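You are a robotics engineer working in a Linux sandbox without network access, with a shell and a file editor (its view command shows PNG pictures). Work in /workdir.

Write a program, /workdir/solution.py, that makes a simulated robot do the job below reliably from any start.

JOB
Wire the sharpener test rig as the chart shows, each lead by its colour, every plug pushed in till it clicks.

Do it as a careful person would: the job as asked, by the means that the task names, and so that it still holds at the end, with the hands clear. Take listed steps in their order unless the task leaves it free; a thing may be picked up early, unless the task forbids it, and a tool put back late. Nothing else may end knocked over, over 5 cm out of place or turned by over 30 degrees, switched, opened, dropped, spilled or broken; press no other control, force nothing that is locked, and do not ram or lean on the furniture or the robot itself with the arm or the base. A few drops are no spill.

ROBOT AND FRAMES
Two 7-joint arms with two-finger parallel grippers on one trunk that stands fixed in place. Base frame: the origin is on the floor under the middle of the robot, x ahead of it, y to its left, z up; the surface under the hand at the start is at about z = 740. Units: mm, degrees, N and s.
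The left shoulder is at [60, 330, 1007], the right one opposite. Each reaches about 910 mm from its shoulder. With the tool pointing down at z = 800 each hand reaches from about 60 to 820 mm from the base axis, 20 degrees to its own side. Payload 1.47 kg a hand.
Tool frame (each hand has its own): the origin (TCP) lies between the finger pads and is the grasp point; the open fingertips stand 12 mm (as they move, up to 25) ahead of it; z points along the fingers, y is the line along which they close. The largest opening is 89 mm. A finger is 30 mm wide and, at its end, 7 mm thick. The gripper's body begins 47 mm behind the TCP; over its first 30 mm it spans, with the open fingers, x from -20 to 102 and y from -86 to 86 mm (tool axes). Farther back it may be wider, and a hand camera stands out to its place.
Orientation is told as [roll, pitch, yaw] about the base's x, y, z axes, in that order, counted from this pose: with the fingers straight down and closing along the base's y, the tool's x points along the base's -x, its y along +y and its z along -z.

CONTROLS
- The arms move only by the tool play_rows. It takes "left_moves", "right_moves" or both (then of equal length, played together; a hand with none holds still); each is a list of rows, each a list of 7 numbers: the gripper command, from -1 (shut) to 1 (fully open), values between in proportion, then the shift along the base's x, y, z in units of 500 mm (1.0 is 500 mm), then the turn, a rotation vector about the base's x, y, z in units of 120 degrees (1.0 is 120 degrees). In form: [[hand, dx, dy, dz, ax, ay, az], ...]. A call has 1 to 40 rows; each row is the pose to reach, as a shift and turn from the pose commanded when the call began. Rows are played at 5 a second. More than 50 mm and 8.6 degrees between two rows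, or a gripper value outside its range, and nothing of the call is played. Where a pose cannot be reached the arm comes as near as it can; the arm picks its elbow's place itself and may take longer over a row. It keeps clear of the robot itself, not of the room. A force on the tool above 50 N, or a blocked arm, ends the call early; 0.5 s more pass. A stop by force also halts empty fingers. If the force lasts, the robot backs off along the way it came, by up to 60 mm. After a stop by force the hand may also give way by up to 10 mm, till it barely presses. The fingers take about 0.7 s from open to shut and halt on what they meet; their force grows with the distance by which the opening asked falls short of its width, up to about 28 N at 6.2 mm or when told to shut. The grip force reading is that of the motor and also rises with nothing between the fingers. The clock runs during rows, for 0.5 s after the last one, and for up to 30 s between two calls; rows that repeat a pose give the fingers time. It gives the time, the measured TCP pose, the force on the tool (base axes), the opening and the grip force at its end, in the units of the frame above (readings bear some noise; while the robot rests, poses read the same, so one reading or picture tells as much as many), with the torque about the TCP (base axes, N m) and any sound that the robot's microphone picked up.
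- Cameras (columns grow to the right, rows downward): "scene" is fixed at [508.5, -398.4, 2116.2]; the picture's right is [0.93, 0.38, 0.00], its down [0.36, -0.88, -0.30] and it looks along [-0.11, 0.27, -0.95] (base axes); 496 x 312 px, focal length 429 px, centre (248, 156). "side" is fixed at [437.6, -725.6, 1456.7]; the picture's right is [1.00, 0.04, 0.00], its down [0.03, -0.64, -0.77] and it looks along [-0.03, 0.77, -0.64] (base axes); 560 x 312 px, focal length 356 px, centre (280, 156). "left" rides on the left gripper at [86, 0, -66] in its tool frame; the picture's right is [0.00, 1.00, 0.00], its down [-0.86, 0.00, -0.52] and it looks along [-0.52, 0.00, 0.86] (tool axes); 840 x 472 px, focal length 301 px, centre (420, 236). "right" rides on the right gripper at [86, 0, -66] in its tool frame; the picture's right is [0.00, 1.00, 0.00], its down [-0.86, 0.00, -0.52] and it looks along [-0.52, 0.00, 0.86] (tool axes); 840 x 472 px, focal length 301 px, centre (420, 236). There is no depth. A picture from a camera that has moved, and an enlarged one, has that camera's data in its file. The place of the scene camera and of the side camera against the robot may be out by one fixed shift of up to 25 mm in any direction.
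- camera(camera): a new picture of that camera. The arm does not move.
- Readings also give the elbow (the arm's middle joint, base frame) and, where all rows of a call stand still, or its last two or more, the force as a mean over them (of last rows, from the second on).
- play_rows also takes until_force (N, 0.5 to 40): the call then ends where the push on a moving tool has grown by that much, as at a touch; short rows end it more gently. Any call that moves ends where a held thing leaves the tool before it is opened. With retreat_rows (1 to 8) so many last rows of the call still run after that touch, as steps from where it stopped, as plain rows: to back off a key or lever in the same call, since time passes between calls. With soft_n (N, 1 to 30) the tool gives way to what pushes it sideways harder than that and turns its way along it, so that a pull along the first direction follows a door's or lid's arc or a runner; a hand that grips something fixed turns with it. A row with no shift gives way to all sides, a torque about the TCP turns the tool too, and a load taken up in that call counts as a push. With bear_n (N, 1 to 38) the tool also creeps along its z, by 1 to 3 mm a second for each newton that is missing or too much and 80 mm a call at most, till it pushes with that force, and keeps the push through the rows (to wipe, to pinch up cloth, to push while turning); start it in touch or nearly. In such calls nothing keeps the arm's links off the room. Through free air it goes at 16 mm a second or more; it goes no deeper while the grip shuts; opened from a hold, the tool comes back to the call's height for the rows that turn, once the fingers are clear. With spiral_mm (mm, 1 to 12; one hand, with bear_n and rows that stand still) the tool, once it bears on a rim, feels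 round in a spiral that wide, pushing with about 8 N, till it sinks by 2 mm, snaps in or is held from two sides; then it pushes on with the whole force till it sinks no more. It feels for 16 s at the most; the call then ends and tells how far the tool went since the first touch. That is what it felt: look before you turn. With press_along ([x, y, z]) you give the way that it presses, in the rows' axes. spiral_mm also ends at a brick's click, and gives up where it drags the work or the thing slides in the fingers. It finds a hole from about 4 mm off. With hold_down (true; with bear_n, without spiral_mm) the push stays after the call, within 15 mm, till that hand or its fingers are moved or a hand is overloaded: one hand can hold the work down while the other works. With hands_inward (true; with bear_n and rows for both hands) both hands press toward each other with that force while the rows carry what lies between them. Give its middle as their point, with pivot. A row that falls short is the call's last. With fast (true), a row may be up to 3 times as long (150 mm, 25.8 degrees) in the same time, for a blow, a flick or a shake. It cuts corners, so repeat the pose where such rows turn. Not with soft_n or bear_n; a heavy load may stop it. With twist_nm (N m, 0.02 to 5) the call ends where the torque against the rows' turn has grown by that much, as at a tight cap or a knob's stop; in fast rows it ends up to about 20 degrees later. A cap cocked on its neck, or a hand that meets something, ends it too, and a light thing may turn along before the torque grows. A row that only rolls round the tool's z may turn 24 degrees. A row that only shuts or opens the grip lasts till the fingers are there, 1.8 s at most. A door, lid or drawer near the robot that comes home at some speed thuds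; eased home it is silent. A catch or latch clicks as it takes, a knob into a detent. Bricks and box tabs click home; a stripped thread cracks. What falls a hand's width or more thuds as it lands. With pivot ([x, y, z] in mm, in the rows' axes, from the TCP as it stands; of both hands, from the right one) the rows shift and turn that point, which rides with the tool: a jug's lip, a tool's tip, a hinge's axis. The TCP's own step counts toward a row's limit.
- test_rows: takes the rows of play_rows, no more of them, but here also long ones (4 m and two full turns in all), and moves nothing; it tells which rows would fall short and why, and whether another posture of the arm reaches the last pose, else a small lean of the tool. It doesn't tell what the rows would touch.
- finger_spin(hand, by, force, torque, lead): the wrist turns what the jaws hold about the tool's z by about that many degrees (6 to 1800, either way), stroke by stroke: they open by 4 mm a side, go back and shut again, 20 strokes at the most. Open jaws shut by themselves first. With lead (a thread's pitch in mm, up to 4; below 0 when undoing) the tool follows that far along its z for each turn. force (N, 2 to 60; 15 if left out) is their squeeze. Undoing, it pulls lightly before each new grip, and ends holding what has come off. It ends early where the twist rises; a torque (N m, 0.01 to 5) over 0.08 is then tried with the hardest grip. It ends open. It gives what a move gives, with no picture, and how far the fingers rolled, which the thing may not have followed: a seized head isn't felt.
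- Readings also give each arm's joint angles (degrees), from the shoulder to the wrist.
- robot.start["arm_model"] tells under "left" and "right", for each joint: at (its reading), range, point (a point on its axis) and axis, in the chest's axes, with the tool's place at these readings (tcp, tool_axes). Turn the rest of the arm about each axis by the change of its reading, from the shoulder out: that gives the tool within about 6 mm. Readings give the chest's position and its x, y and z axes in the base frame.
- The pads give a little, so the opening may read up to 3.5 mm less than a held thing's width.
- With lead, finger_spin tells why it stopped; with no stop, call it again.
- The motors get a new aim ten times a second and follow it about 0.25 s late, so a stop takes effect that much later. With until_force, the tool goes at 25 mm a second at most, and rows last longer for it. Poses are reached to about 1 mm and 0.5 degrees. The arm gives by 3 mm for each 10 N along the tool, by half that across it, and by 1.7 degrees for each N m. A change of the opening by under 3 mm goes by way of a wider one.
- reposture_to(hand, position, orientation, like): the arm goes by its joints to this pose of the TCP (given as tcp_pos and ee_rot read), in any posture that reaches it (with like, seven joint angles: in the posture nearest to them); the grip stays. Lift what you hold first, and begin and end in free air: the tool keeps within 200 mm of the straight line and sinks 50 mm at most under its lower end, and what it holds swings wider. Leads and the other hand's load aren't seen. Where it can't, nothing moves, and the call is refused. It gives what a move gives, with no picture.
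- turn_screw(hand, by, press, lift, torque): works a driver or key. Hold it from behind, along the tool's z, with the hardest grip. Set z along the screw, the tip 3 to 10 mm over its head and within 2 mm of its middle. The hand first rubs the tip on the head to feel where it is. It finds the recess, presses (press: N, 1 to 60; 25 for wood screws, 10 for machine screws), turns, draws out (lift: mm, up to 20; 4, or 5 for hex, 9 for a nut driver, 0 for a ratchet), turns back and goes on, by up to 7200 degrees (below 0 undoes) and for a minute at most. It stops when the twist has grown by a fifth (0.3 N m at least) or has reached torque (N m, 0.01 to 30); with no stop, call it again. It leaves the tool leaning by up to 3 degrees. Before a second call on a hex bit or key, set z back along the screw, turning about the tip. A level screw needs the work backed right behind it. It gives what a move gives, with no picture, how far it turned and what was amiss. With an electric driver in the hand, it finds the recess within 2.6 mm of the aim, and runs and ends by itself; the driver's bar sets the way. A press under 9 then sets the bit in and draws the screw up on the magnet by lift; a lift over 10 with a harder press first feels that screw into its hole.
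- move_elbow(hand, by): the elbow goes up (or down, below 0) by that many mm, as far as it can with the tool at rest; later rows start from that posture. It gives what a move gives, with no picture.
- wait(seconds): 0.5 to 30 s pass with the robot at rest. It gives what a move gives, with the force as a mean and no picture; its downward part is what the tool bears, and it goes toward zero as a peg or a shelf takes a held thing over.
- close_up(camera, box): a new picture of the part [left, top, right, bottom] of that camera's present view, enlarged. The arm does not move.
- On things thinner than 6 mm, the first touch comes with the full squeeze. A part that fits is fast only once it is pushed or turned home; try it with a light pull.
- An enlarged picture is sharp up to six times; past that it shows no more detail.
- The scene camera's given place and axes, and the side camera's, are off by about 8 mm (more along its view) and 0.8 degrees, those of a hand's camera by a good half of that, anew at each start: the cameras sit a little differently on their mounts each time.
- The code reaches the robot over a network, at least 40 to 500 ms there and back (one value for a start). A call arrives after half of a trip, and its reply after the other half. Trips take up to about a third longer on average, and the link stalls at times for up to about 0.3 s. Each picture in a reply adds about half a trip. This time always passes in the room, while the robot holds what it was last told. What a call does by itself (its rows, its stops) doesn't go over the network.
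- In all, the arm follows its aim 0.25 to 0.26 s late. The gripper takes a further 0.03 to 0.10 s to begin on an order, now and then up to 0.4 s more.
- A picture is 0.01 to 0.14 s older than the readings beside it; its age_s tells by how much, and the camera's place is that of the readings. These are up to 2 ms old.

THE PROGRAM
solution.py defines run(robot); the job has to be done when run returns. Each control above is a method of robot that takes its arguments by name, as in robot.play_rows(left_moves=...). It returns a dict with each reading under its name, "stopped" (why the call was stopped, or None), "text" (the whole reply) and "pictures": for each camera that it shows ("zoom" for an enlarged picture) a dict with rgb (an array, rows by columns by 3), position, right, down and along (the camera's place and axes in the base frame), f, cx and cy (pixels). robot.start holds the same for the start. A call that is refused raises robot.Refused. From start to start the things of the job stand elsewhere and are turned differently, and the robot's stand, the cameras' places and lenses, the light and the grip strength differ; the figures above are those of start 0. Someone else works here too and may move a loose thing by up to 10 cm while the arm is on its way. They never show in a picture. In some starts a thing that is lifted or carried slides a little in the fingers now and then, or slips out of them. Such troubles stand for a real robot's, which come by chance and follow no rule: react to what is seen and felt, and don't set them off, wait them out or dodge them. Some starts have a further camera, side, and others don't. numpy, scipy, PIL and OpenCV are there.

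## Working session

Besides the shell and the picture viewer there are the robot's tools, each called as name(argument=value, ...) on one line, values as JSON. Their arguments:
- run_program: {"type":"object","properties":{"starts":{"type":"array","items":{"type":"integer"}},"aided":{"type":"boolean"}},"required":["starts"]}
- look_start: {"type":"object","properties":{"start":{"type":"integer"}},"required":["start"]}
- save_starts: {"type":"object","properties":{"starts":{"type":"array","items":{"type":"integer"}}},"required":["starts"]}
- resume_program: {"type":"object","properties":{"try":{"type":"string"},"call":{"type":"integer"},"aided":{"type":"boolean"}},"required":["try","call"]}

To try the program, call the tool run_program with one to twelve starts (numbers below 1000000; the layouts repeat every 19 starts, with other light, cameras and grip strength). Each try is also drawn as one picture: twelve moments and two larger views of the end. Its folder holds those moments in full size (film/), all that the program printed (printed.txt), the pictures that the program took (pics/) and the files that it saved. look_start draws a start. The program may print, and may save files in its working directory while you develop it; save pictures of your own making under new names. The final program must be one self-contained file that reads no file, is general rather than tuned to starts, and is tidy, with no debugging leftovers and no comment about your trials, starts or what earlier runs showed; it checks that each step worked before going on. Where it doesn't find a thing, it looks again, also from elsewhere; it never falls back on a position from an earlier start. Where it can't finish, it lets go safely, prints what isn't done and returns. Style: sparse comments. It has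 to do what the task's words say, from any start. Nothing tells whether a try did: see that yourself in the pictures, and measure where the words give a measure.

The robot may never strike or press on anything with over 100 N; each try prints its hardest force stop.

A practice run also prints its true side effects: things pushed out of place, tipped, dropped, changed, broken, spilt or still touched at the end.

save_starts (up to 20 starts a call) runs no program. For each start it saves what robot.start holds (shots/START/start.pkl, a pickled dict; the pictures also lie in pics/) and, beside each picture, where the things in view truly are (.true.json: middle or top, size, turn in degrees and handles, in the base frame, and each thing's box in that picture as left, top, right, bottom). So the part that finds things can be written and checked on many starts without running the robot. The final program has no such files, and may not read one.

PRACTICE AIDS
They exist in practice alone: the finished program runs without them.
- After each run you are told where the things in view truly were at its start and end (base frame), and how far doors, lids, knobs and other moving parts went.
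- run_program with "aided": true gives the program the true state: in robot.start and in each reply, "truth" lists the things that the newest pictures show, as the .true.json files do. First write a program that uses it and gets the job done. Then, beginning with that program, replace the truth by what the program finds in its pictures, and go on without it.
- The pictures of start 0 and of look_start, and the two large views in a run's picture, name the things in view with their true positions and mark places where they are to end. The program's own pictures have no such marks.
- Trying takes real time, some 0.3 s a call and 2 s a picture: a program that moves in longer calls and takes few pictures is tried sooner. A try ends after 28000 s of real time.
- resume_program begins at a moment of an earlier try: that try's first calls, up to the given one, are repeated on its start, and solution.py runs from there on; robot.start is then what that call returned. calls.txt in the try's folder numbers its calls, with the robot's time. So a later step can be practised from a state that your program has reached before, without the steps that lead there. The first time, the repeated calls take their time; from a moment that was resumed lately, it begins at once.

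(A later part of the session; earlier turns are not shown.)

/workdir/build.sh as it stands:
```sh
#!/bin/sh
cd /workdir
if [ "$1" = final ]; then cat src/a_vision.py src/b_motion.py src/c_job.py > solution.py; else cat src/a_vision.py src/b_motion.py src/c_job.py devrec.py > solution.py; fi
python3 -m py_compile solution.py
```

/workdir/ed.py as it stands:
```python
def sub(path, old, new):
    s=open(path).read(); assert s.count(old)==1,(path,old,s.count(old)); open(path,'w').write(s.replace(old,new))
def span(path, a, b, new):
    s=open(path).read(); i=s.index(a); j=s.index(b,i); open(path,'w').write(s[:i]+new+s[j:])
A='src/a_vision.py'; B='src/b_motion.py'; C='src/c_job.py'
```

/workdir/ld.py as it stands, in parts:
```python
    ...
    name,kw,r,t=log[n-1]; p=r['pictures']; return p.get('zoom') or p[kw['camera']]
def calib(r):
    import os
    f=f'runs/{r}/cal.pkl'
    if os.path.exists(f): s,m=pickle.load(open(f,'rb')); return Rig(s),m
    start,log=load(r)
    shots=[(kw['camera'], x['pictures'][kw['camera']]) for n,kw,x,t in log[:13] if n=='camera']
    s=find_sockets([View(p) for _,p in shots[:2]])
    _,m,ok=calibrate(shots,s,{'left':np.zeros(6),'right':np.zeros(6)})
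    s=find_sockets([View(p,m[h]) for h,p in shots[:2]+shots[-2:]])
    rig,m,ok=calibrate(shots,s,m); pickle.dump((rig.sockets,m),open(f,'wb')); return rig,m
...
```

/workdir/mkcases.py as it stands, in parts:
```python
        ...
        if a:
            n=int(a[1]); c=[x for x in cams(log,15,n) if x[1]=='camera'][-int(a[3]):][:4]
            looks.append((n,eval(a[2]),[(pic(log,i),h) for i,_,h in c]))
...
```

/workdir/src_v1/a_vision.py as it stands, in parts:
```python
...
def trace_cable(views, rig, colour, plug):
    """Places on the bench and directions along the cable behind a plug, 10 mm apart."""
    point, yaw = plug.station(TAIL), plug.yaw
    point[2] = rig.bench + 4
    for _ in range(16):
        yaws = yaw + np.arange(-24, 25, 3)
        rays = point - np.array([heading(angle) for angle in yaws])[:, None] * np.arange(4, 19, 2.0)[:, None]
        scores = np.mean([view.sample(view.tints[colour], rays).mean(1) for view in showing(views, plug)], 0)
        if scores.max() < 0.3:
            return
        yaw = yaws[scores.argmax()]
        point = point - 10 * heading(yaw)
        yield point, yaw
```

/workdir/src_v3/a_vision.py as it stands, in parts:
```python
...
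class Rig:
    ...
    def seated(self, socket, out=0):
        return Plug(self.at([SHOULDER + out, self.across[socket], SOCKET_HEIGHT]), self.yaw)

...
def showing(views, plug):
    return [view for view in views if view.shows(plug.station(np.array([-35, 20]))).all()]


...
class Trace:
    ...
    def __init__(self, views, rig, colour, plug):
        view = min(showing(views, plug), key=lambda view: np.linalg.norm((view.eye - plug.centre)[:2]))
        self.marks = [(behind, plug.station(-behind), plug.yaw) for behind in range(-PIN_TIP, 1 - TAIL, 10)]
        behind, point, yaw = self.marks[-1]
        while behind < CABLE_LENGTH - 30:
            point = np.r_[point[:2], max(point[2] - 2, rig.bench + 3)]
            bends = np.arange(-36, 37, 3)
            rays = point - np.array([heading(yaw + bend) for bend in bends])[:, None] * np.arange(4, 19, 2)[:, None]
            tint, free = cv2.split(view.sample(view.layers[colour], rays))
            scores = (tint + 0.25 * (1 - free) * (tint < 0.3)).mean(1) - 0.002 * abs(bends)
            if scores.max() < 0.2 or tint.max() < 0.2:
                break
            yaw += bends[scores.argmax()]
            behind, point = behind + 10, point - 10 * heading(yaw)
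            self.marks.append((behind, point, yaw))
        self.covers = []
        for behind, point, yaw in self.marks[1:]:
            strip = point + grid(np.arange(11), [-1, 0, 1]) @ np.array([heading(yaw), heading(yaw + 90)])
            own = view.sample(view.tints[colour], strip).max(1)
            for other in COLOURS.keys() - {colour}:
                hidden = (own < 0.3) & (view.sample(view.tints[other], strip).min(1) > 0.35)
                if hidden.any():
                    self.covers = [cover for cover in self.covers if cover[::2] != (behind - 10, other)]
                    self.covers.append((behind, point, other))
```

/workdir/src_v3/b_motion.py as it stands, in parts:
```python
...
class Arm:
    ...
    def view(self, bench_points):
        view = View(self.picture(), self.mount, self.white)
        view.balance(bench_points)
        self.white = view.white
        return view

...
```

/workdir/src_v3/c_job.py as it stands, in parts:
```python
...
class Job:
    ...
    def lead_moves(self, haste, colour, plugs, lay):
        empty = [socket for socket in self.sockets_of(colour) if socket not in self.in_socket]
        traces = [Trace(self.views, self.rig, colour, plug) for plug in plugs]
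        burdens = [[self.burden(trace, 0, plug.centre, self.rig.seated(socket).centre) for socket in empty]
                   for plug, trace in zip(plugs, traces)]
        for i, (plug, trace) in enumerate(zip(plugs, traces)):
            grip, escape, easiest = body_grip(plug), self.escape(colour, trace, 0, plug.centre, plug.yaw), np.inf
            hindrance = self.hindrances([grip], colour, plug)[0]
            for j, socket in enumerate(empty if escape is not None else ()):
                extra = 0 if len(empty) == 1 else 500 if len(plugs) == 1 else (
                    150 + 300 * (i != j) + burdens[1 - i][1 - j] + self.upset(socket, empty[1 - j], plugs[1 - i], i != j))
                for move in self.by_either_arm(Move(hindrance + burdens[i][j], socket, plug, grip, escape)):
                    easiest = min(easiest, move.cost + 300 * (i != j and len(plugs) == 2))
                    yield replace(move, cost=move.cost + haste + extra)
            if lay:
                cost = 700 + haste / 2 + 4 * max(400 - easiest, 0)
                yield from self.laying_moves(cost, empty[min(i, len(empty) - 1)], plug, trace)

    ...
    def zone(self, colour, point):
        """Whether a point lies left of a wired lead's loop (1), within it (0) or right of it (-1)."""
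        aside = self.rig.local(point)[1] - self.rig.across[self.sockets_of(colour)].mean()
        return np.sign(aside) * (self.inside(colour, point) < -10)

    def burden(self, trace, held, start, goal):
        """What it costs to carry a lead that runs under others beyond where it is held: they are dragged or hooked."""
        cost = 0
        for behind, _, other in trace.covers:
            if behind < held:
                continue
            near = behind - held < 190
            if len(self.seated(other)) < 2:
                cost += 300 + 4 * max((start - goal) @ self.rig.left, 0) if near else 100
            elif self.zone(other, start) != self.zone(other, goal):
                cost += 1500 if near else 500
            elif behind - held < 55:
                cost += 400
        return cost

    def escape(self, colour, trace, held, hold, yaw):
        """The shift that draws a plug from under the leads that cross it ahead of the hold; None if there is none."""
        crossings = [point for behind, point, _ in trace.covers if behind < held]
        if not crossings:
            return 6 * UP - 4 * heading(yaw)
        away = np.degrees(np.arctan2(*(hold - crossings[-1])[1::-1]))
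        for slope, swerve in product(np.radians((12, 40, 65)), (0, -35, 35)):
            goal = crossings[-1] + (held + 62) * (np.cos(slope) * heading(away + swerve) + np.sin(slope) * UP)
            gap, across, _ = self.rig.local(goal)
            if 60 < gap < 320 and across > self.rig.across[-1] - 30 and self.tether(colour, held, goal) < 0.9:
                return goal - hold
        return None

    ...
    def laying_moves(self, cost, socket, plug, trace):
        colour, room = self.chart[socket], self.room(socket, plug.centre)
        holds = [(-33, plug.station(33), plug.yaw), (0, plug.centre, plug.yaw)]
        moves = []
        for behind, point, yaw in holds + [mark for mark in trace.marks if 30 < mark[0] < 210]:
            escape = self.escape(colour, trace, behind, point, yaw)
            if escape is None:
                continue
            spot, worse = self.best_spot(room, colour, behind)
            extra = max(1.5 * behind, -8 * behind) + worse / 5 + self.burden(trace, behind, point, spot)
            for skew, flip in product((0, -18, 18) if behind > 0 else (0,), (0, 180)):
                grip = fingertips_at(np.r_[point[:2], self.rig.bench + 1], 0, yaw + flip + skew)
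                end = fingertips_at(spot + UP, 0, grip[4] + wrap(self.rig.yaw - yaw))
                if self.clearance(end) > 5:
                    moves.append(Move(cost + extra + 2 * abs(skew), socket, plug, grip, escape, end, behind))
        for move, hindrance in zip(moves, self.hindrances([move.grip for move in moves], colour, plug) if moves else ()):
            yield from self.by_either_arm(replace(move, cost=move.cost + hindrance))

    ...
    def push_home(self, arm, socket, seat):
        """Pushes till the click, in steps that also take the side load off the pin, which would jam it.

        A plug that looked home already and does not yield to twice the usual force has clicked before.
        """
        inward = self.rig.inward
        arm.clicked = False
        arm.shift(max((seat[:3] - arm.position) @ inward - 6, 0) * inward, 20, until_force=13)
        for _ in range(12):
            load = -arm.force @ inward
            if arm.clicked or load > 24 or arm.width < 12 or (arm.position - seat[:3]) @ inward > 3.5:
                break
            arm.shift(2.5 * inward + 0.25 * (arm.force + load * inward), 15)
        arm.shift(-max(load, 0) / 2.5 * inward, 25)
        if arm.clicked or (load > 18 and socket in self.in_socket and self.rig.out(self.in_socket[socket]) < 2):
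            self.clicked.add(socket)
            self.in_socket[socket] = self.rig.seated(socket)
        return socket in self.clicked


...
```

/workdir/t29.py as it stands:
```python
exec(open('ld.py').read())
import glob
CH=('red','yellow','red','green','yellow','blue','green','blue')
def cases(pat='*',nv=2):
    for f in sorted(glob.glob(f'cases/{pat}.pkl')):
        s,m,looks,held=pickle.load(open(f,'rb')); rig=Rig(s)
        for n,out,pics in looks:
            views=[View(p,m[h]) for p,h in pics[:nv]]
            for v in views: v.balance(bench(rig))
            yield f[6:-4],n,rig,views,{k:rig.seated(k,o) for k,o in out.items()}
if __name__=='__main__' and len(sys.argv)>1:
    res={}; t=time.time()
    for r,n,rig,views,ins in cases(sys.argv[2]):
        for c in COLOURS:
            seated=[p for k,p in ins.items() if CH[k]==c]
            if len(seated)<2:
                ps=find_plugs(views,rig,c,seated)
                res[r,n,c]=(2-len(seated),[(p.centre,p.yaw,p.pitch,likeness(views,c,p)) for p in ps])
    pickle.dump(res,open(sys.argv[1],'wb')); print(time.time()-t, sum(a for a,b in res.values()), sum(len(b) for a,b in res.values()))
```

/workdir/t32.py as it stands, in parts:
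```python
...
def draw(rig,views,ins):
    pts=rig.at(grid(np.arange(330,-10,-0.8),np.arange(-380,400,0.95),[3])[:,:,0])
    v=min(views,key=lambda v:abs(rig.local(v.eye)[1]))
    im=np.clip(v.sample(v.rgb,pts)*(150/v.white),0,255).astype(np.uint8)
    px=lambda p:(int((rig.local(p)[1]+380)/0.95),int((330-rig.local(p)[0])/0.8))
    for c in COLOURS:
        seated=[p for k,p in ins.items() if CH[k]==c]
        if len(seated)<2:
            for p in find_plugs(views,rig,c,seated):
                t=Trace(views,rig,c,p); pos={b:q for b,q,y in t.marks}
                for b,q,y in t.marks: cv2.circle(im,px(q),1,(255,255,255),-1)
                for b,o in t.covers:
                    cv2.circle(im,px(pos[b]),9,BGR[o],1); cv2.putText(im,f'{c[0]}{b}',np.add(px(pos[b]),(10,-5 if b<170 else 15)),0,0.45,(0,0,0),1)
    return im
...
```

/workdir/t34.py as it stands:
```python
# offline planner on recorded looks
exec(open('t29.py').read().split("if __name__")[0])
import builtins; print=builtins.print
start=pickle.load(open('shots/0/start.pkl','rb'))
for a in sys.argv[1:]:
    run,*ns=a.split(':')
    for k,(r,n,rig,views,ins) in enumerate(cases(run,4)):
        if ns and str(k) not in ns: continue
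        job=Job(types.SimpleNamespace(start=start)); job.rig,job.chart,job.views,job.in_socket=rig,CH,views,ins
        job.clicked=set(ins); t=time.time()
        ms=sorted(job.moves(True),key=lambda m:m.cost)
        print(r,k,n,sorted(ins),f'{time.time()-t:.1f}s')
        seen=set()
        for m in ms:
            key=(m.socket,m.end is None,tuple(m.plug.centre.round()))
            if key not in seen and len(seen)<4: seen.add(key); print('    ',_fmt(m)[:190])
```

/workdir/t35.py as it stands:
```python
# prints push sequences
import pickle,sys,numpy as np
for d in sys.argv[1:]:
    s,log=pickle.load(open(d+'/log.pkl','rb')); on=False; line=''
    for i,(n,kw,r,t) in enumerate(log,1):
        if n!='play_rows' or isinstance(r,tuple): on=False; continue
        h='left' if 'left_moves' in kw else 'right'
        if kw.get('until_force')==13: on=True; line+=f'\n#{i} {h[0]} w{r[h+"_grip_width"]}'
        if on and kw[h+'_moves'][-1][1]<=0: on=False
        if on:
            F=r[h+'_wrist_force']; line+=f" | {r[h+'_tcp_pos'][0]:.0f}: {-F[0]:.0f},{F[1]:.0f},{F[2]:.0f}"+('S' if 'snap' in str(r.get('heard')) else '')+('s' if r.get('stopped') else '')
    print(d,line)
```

View /workdir/runs/018_start33/film.png

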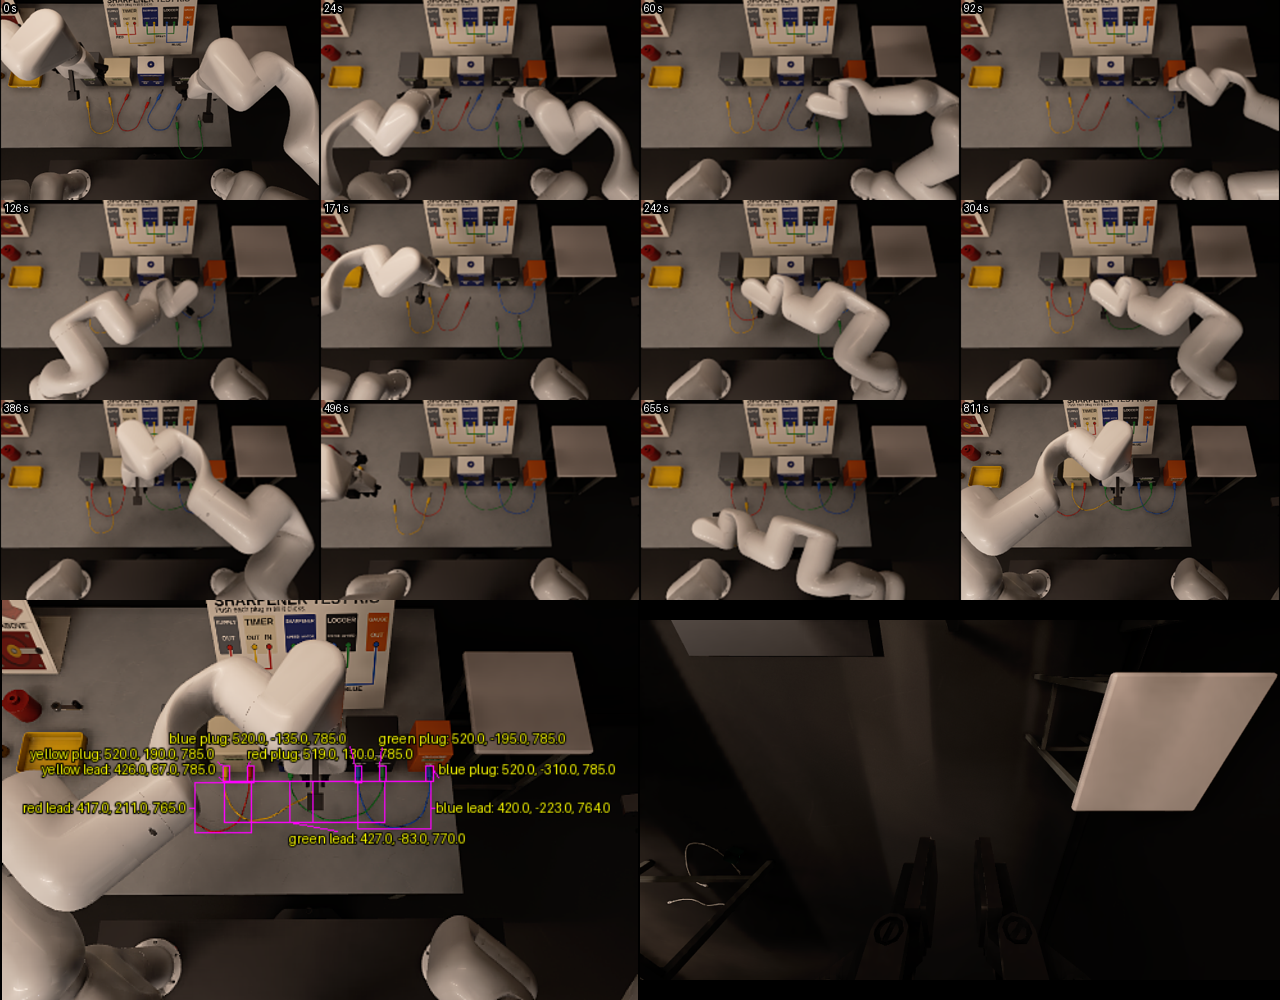

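```bash
cd /workdir; sed -n '/^--- 40[0-9]s/,$p' runs/018_start33/trace.txt | grep -E "^---|found|^ +Move" | cut -c1-200 | head -50; grep -B8 -E "^--- (39|40)[0-9]s" runs/018_start33/trace.txt | grep found; grep -h push_home runs/018_start*/trace.txt | sed 's/.*F \[//' | awk '{printf "%s ",$1}'; python3 t35.py runs/018_start33 runs/018_start37
```

```text
--- 401s #221 home [0, 2, 3, 5, 6, 7] out {0: 0.5, 2: 0.2, 3: 0.9, 5: 1.4, 6: 1.2, 7: 1.2} 4 views
       Move(783 left s1 <[424.5 315.2 747.5] y14 p-0.4> LAY b0 grip [424.5 315.2 765.5   0.   13.7] end [376.5 328.5 765.5   0.   -0. ])
       Move(783 left s1 <[424.5 315.2 747.5] y14 p-0.4> LAY b35 grip [390.3 307.4 765.5   0.  190.7] end [369.  358.5 765.5   0.  180. ])
       Move(807 left s1 <[424.5 315.2 747.5] y14 p-0.4> LAY b45 grip [380.5 305.6 765.5   0.  190.7] end [360.  358.5 765.5   0.  180. ])
       Move(819 left s1 <[424.5 315.2 747.5] y14 p-0.4> LAY b35 grip [390.3 307.4 765.5   0.  172.7] end [369.  358.5 765.5   0.  162. ])
     found yellow [<[380.7 332.  747. ] y13 p-0.4>, <[446.9 209.4 746.8] y3 p1.0>] [0.96, 0.96] [[(305, 'r')], [(85, 'r')]]
     found yellow [<[380.7 332.  747. ] y13 p-0.7>, <[446.9 209.3 747.2] y3 p-0.1>] [0.96, 0.96] [[(305, 'r')], [(85, 'r')]]
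--- 456s #246 home [0, 2, 3, 5, 6, 7] out {0: 0.5, 2: 0.1, 3: 0.8, 5: 1.2, 6: 1.0, 7: 0.8} 4 views
       Move(753 left s1 <[380.7 332.  747. ] y13 p-0.7> LAY b0 grip [380.7 332.  765.5   0.  193. ] end [403.5 376.5 765.5   0.  180. ])
       Move(837 left s1 <[380.7 332.  747. ] y13 p-0.7> LAY b0 grip [380.7 332.  765.5   0.   13. ] end [403.5 376.5 765.5   0.   -0. ])
       Move(840 left s1 <[380.7 332.  747. ] y13 p-0.7> LAY b35 grip [346.6 324.1 765.5   0.  193. ] end [372.  376.5 765.5   0.  180. ])
       Move(865 left s1 <[380.7 332.  747. ] y13 p-0.7> LAY b45 grip [336.8 322.4 765.5   0.  190. ] end [363.  376.5 765.5   0.  180. ])
     found yellow [<[408.6 376.  747.6] y11 p0.2>, <[445.4 213.9 747.5] y-16 p1.1>] [0.95, 0.96] [[(305, 'r')], [(85, 'r')]]
     found yellow [<[408.7 376.  747.7] y11 p-0.6>, <[445.5 213.9 747.3] y-16 p0.7>] [0.96, 0.96] [[(305, 'r')], [(85, 'r')]]
--- 517s #272 home [0, 2, 3, 5, 6, 7] out {0: 0.3, 2: 0.1, 3: 0.6, 5: 1.1, 6: 0.9, 7: 0.6} 4 views
       Move(769 left s1 <[408.7 376.  747.7] y11 p-0.6> LAY b0 grip [408.7 376.  765.5   0.  191.4] end [358.5 376.5 765.5   0.  180. ])
       Move(855 left s1 <[408.7 376.  747.7] y11 p-0.6> LAY b0 grip [408.7 376.  765.5   0.   11.4] end [358.5 376.5 765.5   0.   -0. ])
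       Move(1011 right s1 <[445.5 213.9 747.3] y-16 p0.7> )
       Move(1036 left s1 <[445.5 213.9 747.3] y-16 p0.7> )
     found yellow [<[368.4 378.  747.2] y24 p-0.8>, <[442.  216.3 747. ] y-5 p1.1>] [0.96, 0.96] [[(305, 'r')], [(85, 'r')]]
     found yellow [<[368.6 378.1 747.1] y24 p-0.4>, <[442.  216.1 747.4] y-5 p-0.2>] [0.96, 0.96] [[(305, 'r')], [(85, 'r')]]
--- 577s #298 home [0, 2, 3, 5, 6, 7] out {0: 0.6, 2: 0.4, 3: 1.0, 5: 1.4, 6: 1.1, 7: 1.0} 4 views
       Move(1029 left s1 <[368.6 378.1 747.1] y24 p-0.4> LAY b-33 grip [398.7 391.7 765.5   0.  204.4] end [364.1 304.5 765.5   0.  180. ])
       Move(1041 left s4 <[368.6 378.1 747.1] y24 p-0.4> )
       Move(1041 left s1 <[442.  216.1 747.4] y-5 p-0.2> )
       Move(1047 right s1 <[442.  216.1 747.4] y-5 p-0.2> )
     found yellow [<[335.5 306.1 747.2] y7 p-0.7>, <[420.5 222.2 747. ] y11 p1.7>] [0.96, 0.95] [[], [(55, 'r')]]
     found yellow [<[335.5 306.  747. ] y7 p-0.6>, <[420.6 222.1 747.3] y11 p-0.1>] [0.96, 0.96] [[], [(55, 'r')]]
--- 640s #324 home [0, 2, 3, 5, 6, 7] out {0: 0.6, 2: 0.3, 3: 0.8, 5: 1.2, 6: 1.1, 7: 0.7} 4 views
       Move(525 right s4 <[335.5 306.  747. ] y7 p-0.6> )
       Move(551 left s1 <[420.6 222.1 747.3] y11 p-0.1> )
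       Move(575 right s1 <[420.6 222.1 747.3] y11 p-0.1> )
       Move(589 left s4 <[335.5 306.  747. ] y7 p-0.6> )
     found yellow [<[410.5 161.5 746.8] y56 p2.9>] [0.91] [[(15, 'r')]]
     found yellow [<[410.3 161.4 746.9] y57 p2.7>] [0.91] [[(25, 'r')]]
--- 716s #358 home [0, 2, 3, 4, 5, 6, 7] out {0: 0.4, 2: 0.4, 3: 1.3, 4: 2.1, 5: 1.3, 6: 1.1, 7: 0.7} 4 views
       Move(752 left s1 <[410.3 161.4 746.9] y57 p2.7> LAY b35 grip [391.5 132.  765.5   0.   59.5] end [368.8  91.5 765.5   0.   -0. ] ESC[-43.1 -73.1  22.2])
       Move(752 left s1 <[410.3 161.4 746.9] y57 p2.7> LAY b35 grip [391.5 132.  765.5   0.  239.5] end [368.8  91.5 765.5   0.  180. ] ESC[-43.1 -73.1  22.2])
       Move(768 left s1 <[410.3 161.4 746.9] y57 p2.7> LAY b45 grip [386.  123.6 765.5   0.   56.5] end [359.8  91.5 765.5   0.   -0. ] ESC[-44.9 -71.8  25.4])
       Move(768 left s1 <[410.3 161.4 746.9] y57 p2.7> LAY b45 grip [386.  123.6 765.5   0.  236.5] end [359.8  91.5 765.5   0.  180. ] ESC[-44.9 -71.8  25.4])
     found yellow [<[391.4 109.4 747.4] y57 p0.5>] [0.95] [[(-35, 'r')]]
--- 759s #376 home [0, 2, 3, 4, 5, 6, 7] out {0: 0.9, 2: 0.5, 3: 1.1, 4: 2.3, 5: 1.2, 6: 0.9, 7: 0.6} 2 views
       Move(7 left s1 <[391.4 109.4 747.4] y57 p0.5>  ESC[-14.1 -21.4  13.2])
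       Move(162 right s1 <[391.4 109.4 747.4] y57 p0.5>  ESC[-14.1 -21.4  13.2])
--- 811s #405 home [0, 1, 2, 3, 4, 5, 6, 7] out {0: 0.8, 1: -0.1, 2: 0.5, 3: 0.9, 4: 2.0, 5: 1.1, 6: 0.7, 7: 0.8} 2 views
     found yellow [<[424.4 314.6 748.1] y13 p-0.5>, <[447.5 207.2 747.8] y13 p-0.2>] [0.92, 0.96] [[(305, 'r')], [(85, 'r')]]
     found yellow [<[424.5 315.2 747.5] y14 p-0.4>, <[447.7 207.8 747.2] y13 p-0.0>] [0.93, 0.96] [[(305, 'r')], [(85, 'r')]]
0.5 1.2 -2.3 -0.1 -0.4 -1.6 -2.4 -0.9 -3.5 -4. 2.2 -4.2 -4.9 -4.2 -3.9 -2.3 -2.2 -2.5 -2.4 -3.7 -3.2 -2.1 -2.4 -2.6 -0.8 1. 0.3 -0.8 -1.4 -0.6 -0.9 -1.7 -0.9 -3. -1.9 -2.3 0.1 -0.5 -4. -2.9 -0.5 -2.5 -3.6 -2.1 -1. -2.4 -3.5 -3.1 -2.3 0.5 -2.7 -7.5 -2.2 -3.5 -4.5 -2. -2.5 -2.9 -2. -3.3 -3.8 -3.4 -3.5 -0.2 -2.3 -3. -2.3 -2.7 -1.7 -1. -2. -3.1 -2.7 -0.6 -2.6 -2.3 -1.3 -1.3 -1.9 -2.8 0.6 -0.5 -1.7 -2.2 -2. 1.1 0.1 -0.4 -1.6 1. -3.5 -0.3 -2.9 -2.8 -2.4 -1.7 runs/018_start33 
#52 r w13.9 | 490: 2,-0,1s | 490: 5,-3,1 | 490: 10,-3,2 | 491: 14,-2,2 | 495: 10,-0,0 | 497: 11,-0,0 | 500: 9,0,1 | 502: 11,-1,-1S
#82 l w13.7 | 490: 8,4,4 | 491: 10,4,4 | 492: 12,2,4 | 494: 9,-0,0 | 497: 9,1,0 | 500: 9,1,1 | 502: 11,1,0S
#110 l w14.3 | 486: 9,3,3 | 487: 13,2,1 | 489: 14,1,3 | 492: 12,1,1 | 495: 12,1,1 | 498: 12,0,-1S
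#143 r w13.4 | 492: 9,-4,3 | 492: 12,-4,4 | 496: 10,1,0 | 499: 10,0,0 | 502: 8,-1,0S
#169 r w13.9 | 486: 8,-1,2 | 487: 12,-2,2 | 488: 14,-2,2 | 492: 10,-1,-0 | 494: 10,-2,0 | 496: 10,0,0 | 498: 11,-1,-0S
#201 r w13.8 | 488: 13,0,3 | 489: 18,-2,8 | 492: 12,2,0 | 496: 12,1,0 | 499: 12,1,0S
#337 r w14.2 | 488: 8,-4,4 | 489: 10,-4,2 | 490: 12,-2,3 | 494: 9,-1,2 | 496: 10,-1,1 | 498: 9,-0,0S
#389 l w13.8 | 487: 1,-2,1s | 487: 4,0,1 | 487: 11,1,4 | 487: 14,1,3 | 491: 11,1,1 | 493: 12,0,2 | 495: 11,-0,-0 | 498: 11,-1,0S
runs/018_start37 
#48 r w14.0 | 487: 1,-0,2s | 487: 6,0,-0 | 487: 12,-2,4 | 487: 13,-2,4 | 488: 15,-3,5 | 493: 8,1,-1 | 497: 10,2,-0 | 499: 9,2,-0S
#102 l w13.5 | 488: 12,1,4 | 491: 9,-0,1 | 494: 10,0,-0 | 497: 10,0,0S
#127 l w13.7 | 486: 12,0,1 | 488: 11,2,2 | 492: 9,-0,-0 | 494: 10,1,1 | 496: 9,-0,0S
#157 l w13.6 | 488: 1,1,1s | 488: 6,1,2 | 488: 13,0,3 | 491: 12,2,4 | 493: 12,0,0 | 496: 12,-0,0 | 498: 10,-1,-2S
#239 l w14.0 | 480: 1,-2,1s | 480: 7,-2,0 | 481: 12,0,2 | 482: 15,0,3 | 484: 13,-2,0 | 486: 16,-1,5 | 490: 14,-1,2 | 494: 8,0,-1 | 497: 9,-1,-1 | 499: 10,0,-0 | 501: 12,0,2S
#302 r w13.2 | 487: 1,-1,3s | 487: 4,-2,4 | 487: 6,-1,4 | 487: 8,-2,2 | 488: 11,-3,4 | 489: 12,-4,2 | 492: 10,-1,0 | 494: 10,1,1 | 498: 10,0,2S
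#361 l w13.8 | 491: 15,1,5 | 496: 10,-1,-1 | 499: 9,0,2 | 500: 10,-0,-0S
#393 r w13.4 | 487: 13,2,4 | 491: 10,1,0 | 493: 10,1,1 | 496: 11,2,0 | 498: 12,-2,4S
```

```bash
cd /workdir; sed -i 's/^def calib(r):/def calib(r):/' ld.py; sed -i 's/cams(log,15,n)/cams(log,28,n)/g' mkcases.py; python3 mkcases.py 018_start32 018_start33 018_start34 018_start35 018_start36 018_start37 018_start38 018_start39 018_start41 018_start42 018_start44 018_start49; sed -i 's/for b,o in t.covers:/for b,_,o in t.covers:/' t32.py; python3 t32.py 018_start33:6:7:8:9 018_start32:5:6:7:8
```

```text
(no output)
```

View /workdir/v/a.png

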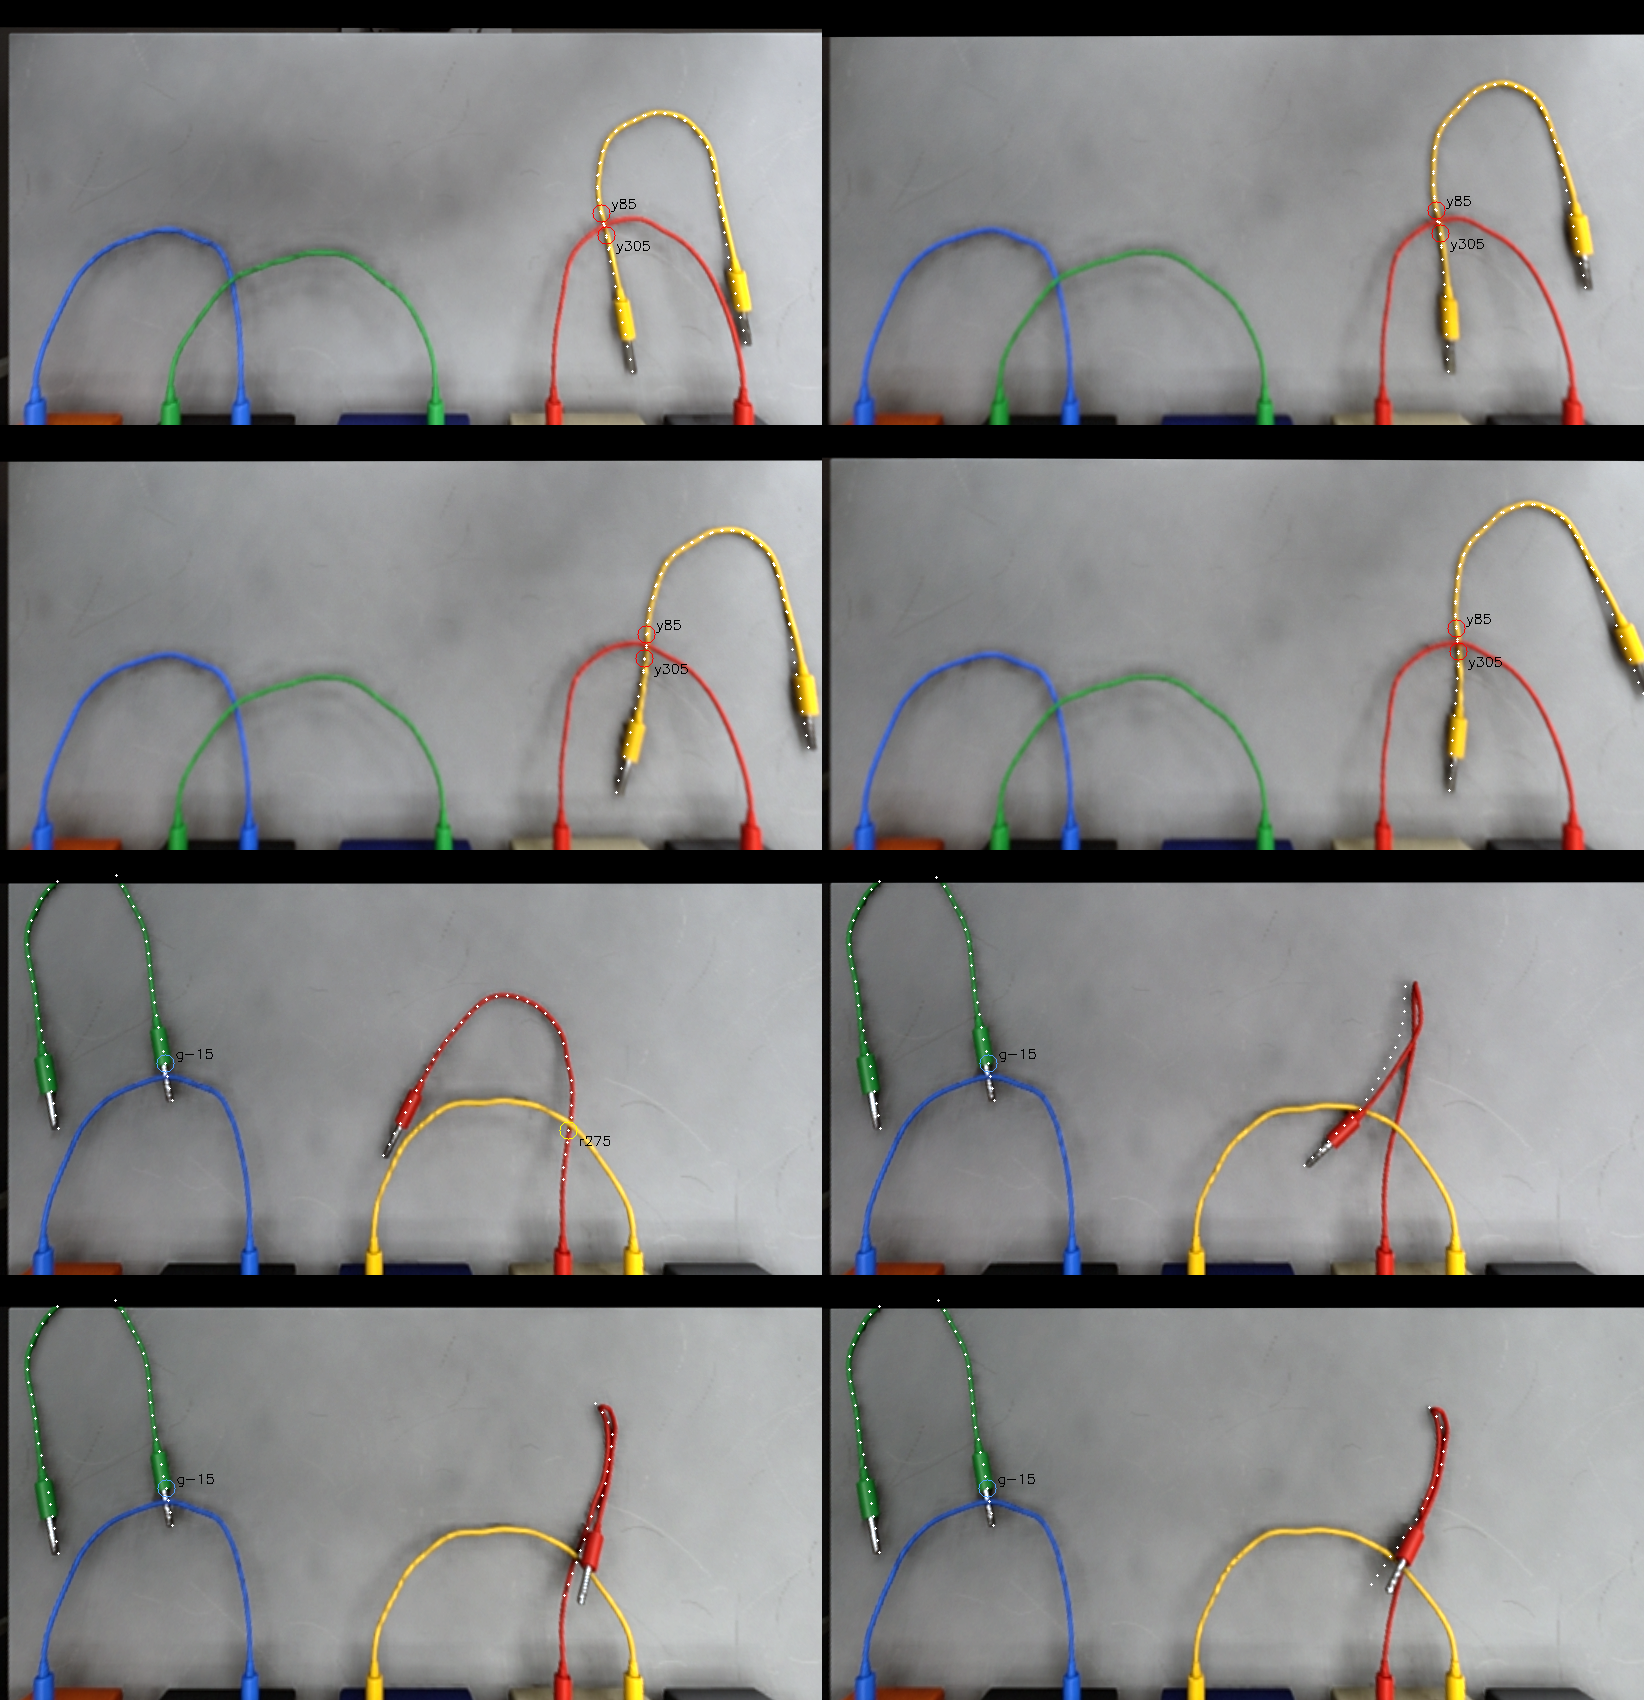

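```bash
cd /workdir; python3 - <<'E'
exec(open('/workdir/ed.py').read())
span(C,'    def burden(','    def escape(','''    def burden(self, colour, trace, held, start, goal):
        """What it costs to carry a lead that runs under others beyond where it is held: they are dragged or hooked."""
        cost = 0
        for behind, _, other in trace.covers:
            if behind < held:
                continue
            nearness = np.clip((290 - behind + held) / 130, 0.1, 1)
            if len(self.seated(other)) < 2:
                cost += nearness * (300 + 4 * max((start - goal) @ self.rig.left, 0))
            elif self.zone(other, start) == self.zone(other, goal):
                cost += 400 * (behind - held < 55)
            elif not self.zone(other, start) or all(self.zone(other, anchor.centre) for anchor in self.seated(colour)):
                cost += 1500 * nearness
        return cost

''')
sub(C,'''            elif not self.zone(other, start) or all(self.zone(other, anchor.centre) for anchor in self.seated(colour)):''',
'''            elif not self.zone(other, start) or all(self.zone(other, end.centre) for end in self.seated(colour)):''')
sub(C,'self.burden(trace, 0, plug.centre,','self.burden(colour, trace, 0, plug.centre,')
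sub(C,'''            extra = max(1.5 * behind, -8 * behind) + worse / 5 + self.burden(trace, behind, point, spot)''',
'''            unwieldy = np.interp(behind, (-33, 0, 75, 205), (260, 0, 110, 560))
            extra = unwieldy + worse / 5 + self.burden(colour, trace, behind, point, spot)''')
sub(C,'''            if arm.clicked or load > 24 or arm.width < 12 or (arm.position - seat[:3]) @ inward > 3.5:''',
'''            if load > (15 if arm.clicked else 24) or arm.width < 12 or (arm.position - seat[:3]) @ inward > 4:''')
sub(C,'for _ in range(12):\n            load','for _ in range(16):\n            load')
sub(C,'"""Pushes till the click, in steps that also take the side load off the pin, which would jam it.','"""Pushes through the click to the stop, in steps that take the side load off the pin, which would jam it.')
sub(A,'view = min(showing(views, plug), key=lambda view: np.linalg.norm((view.eye - plug.centre)[:2]))','view = min(showing(views, plug) or views, key=lambda view: np.linalg.norm((view.eye - plug.centre)[:2]))')
E
./build.sh; python3 t34.py 018_start33:6 018_start32:5:6 018_start42:2:3:4 2>&1 | tail -70
```

```text
018_start33 6 221 [0, 2, 3, 5, 6, 7] 3.8s
     Move(648 left s1 <[447.7 207.8 747.2] y13 p-0.0> )
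     Move(648 left s4 <[424.5 315.2 747.5] y14 p-0.4> )
     Move(1165 right s4 <[447.7 207.8 747.2] y13 p-0.0> LAY b105 grip [345.3 185.  765.5   0.    7.4] end [313.3  67.6 765.5   0.   -0. ] ESC[-128.9   71.5   34.7])
     Move(1649 left s1 <[424.5 315.2 747.5] y14 p-0.4> LAY b35 grip [390.3 307.4 765.5   0.  190.7] end [369.  358.5 765.5   0.  180. ])
018_start32 5 182 [1, 2, 4, 5, 7] 4.6s
     Move(781 left s0 <[550.3   4.  746.5] y-30 p1.2> LAY b35 grip [520.2  21.7 765.1   0.  149.6] end [522.3 235.  765.1   0.  180. ])
     Move(1401 left s0 <[550.3   4.  746.5] y-30 p1.2> )
     Move(1989 left s3 <[ 501.2 -229.6  746. ] y12 p1.0>  ESC[-44.6  -9.6  13.1])
     Move(2278 right s6 <[ 501.2 -229.6  746. ] y12 p1.0>  ESC[-44.6  -9.6  13.1])
018_start32 6 208 [1, 2, 4, 5, 7] 5.2s
     Move(904 left s0 <[567.8 108.7 748.9] y-49 p-6.8> LAY b55 grip [529.7 148.  765.1   0.  137.3] end [504.3 235.  765.1   0.  180. ])
     Move(1289 left s3 <[ 501.3 -229.4  746.5] y12 p0.8>  ESC[-44.6  -9.5  13.1])
     Move(1340 left s0 <[567.8 108.7 748.9] y-49 p-6.8> )
     Move(1578 right s6 <[ 501.3 -229.4  746.5] y12 p0.8>  ESC[-44.6  -9.5  13.1])
018_start42 2 97 [1, 4] 6.7s
     Move(1105 right s2 <[ 516.4 -161.8  747.2] y12 p0.9> LAY b0 grip [ 516.4 -161.8  766.3    0.    12.1] end [396.7 -65.9 766.3   0.   -0.1])
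     Move(1192 right s6 <[ 385.2 -248.2  747. ] y7 p1.2> )
     Move(1223 right s3 <[ 373.8 -138.4  747.7] y7 p-1.1> LAY b0 grip [ 373.8 -138.4  766.3    0.     6.8] end [381.8 -20.9 766.3   0.   -0.1])
     Move(1372 right s0 <[492.  -54.6 747.3] y11 p0.3> LAY b45 grip [447.8 -63.1 766.3   0.   10.8] end [413.6 186.1 766.3   0.   -0.1] ESC[-73.3 -14.   26.1])
018_start42 3 131 [1, 4, 6] 6.1s
     Move(1015 left s3 <[ 389.2 -141.6  747.5] y43 p0.7>  ESC[-18.7 -17.6  13.3])
     Move(1572 right s0 <[491.6 -54.7 747.7] y11 p0.2> LAY b45 grip [447.4 -63.1 766.3   0.   10.8] end [413.6 186.1 766.3   0.   -0.1] ESC[-73.3 -14.   26.3])
     Move(1674 right s2 <[ 516.5 -161.8  747.6] y12 p0.8> LAY b0 grip [ 516.5 -161.8  766.3    0.    12. ] end [399.7 -65.9 766.3   0.   -0.1])
     Move(1914 right s7 <[ 471.6 -224.6  747.5] y-2 p0.7> LAY b165 grip [ 325.9 -181.7  766.3    0.   111.8] end [ 363.3 -332.9  766.3    0.   179.9] ESC[ 47.8 200.4  47.2])
018_start42 4 171 [1, 3, 4, 6] 9.8s
     Move(829 right s5 <[ 478.3 -114.2  747.4] y-4 p0.4> )
     Move(989 right s7 <[ 471.5 -224.8  747. ] y-2 p0.9> LAY b35 grip [ 436.5 -223.6  766.3    0.   178. ] end [ 421.8 -305.9  766.3    0.   179.9] ESC[-44.9   1.6  22.8])
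     Move(1075 right s7 <[ 478.3 -114.2  747.4] y-4 p0.4> )
     Move(1095 right s0 <[491.8 -54.7 746.9] y11 p-0.3> LAY b65 grip [427.7 -65.6 766.3   0.    7.5] end [395.6 186.1 766.3   0.   -0.1] ESC[-73.3 -12.   30. ])
```

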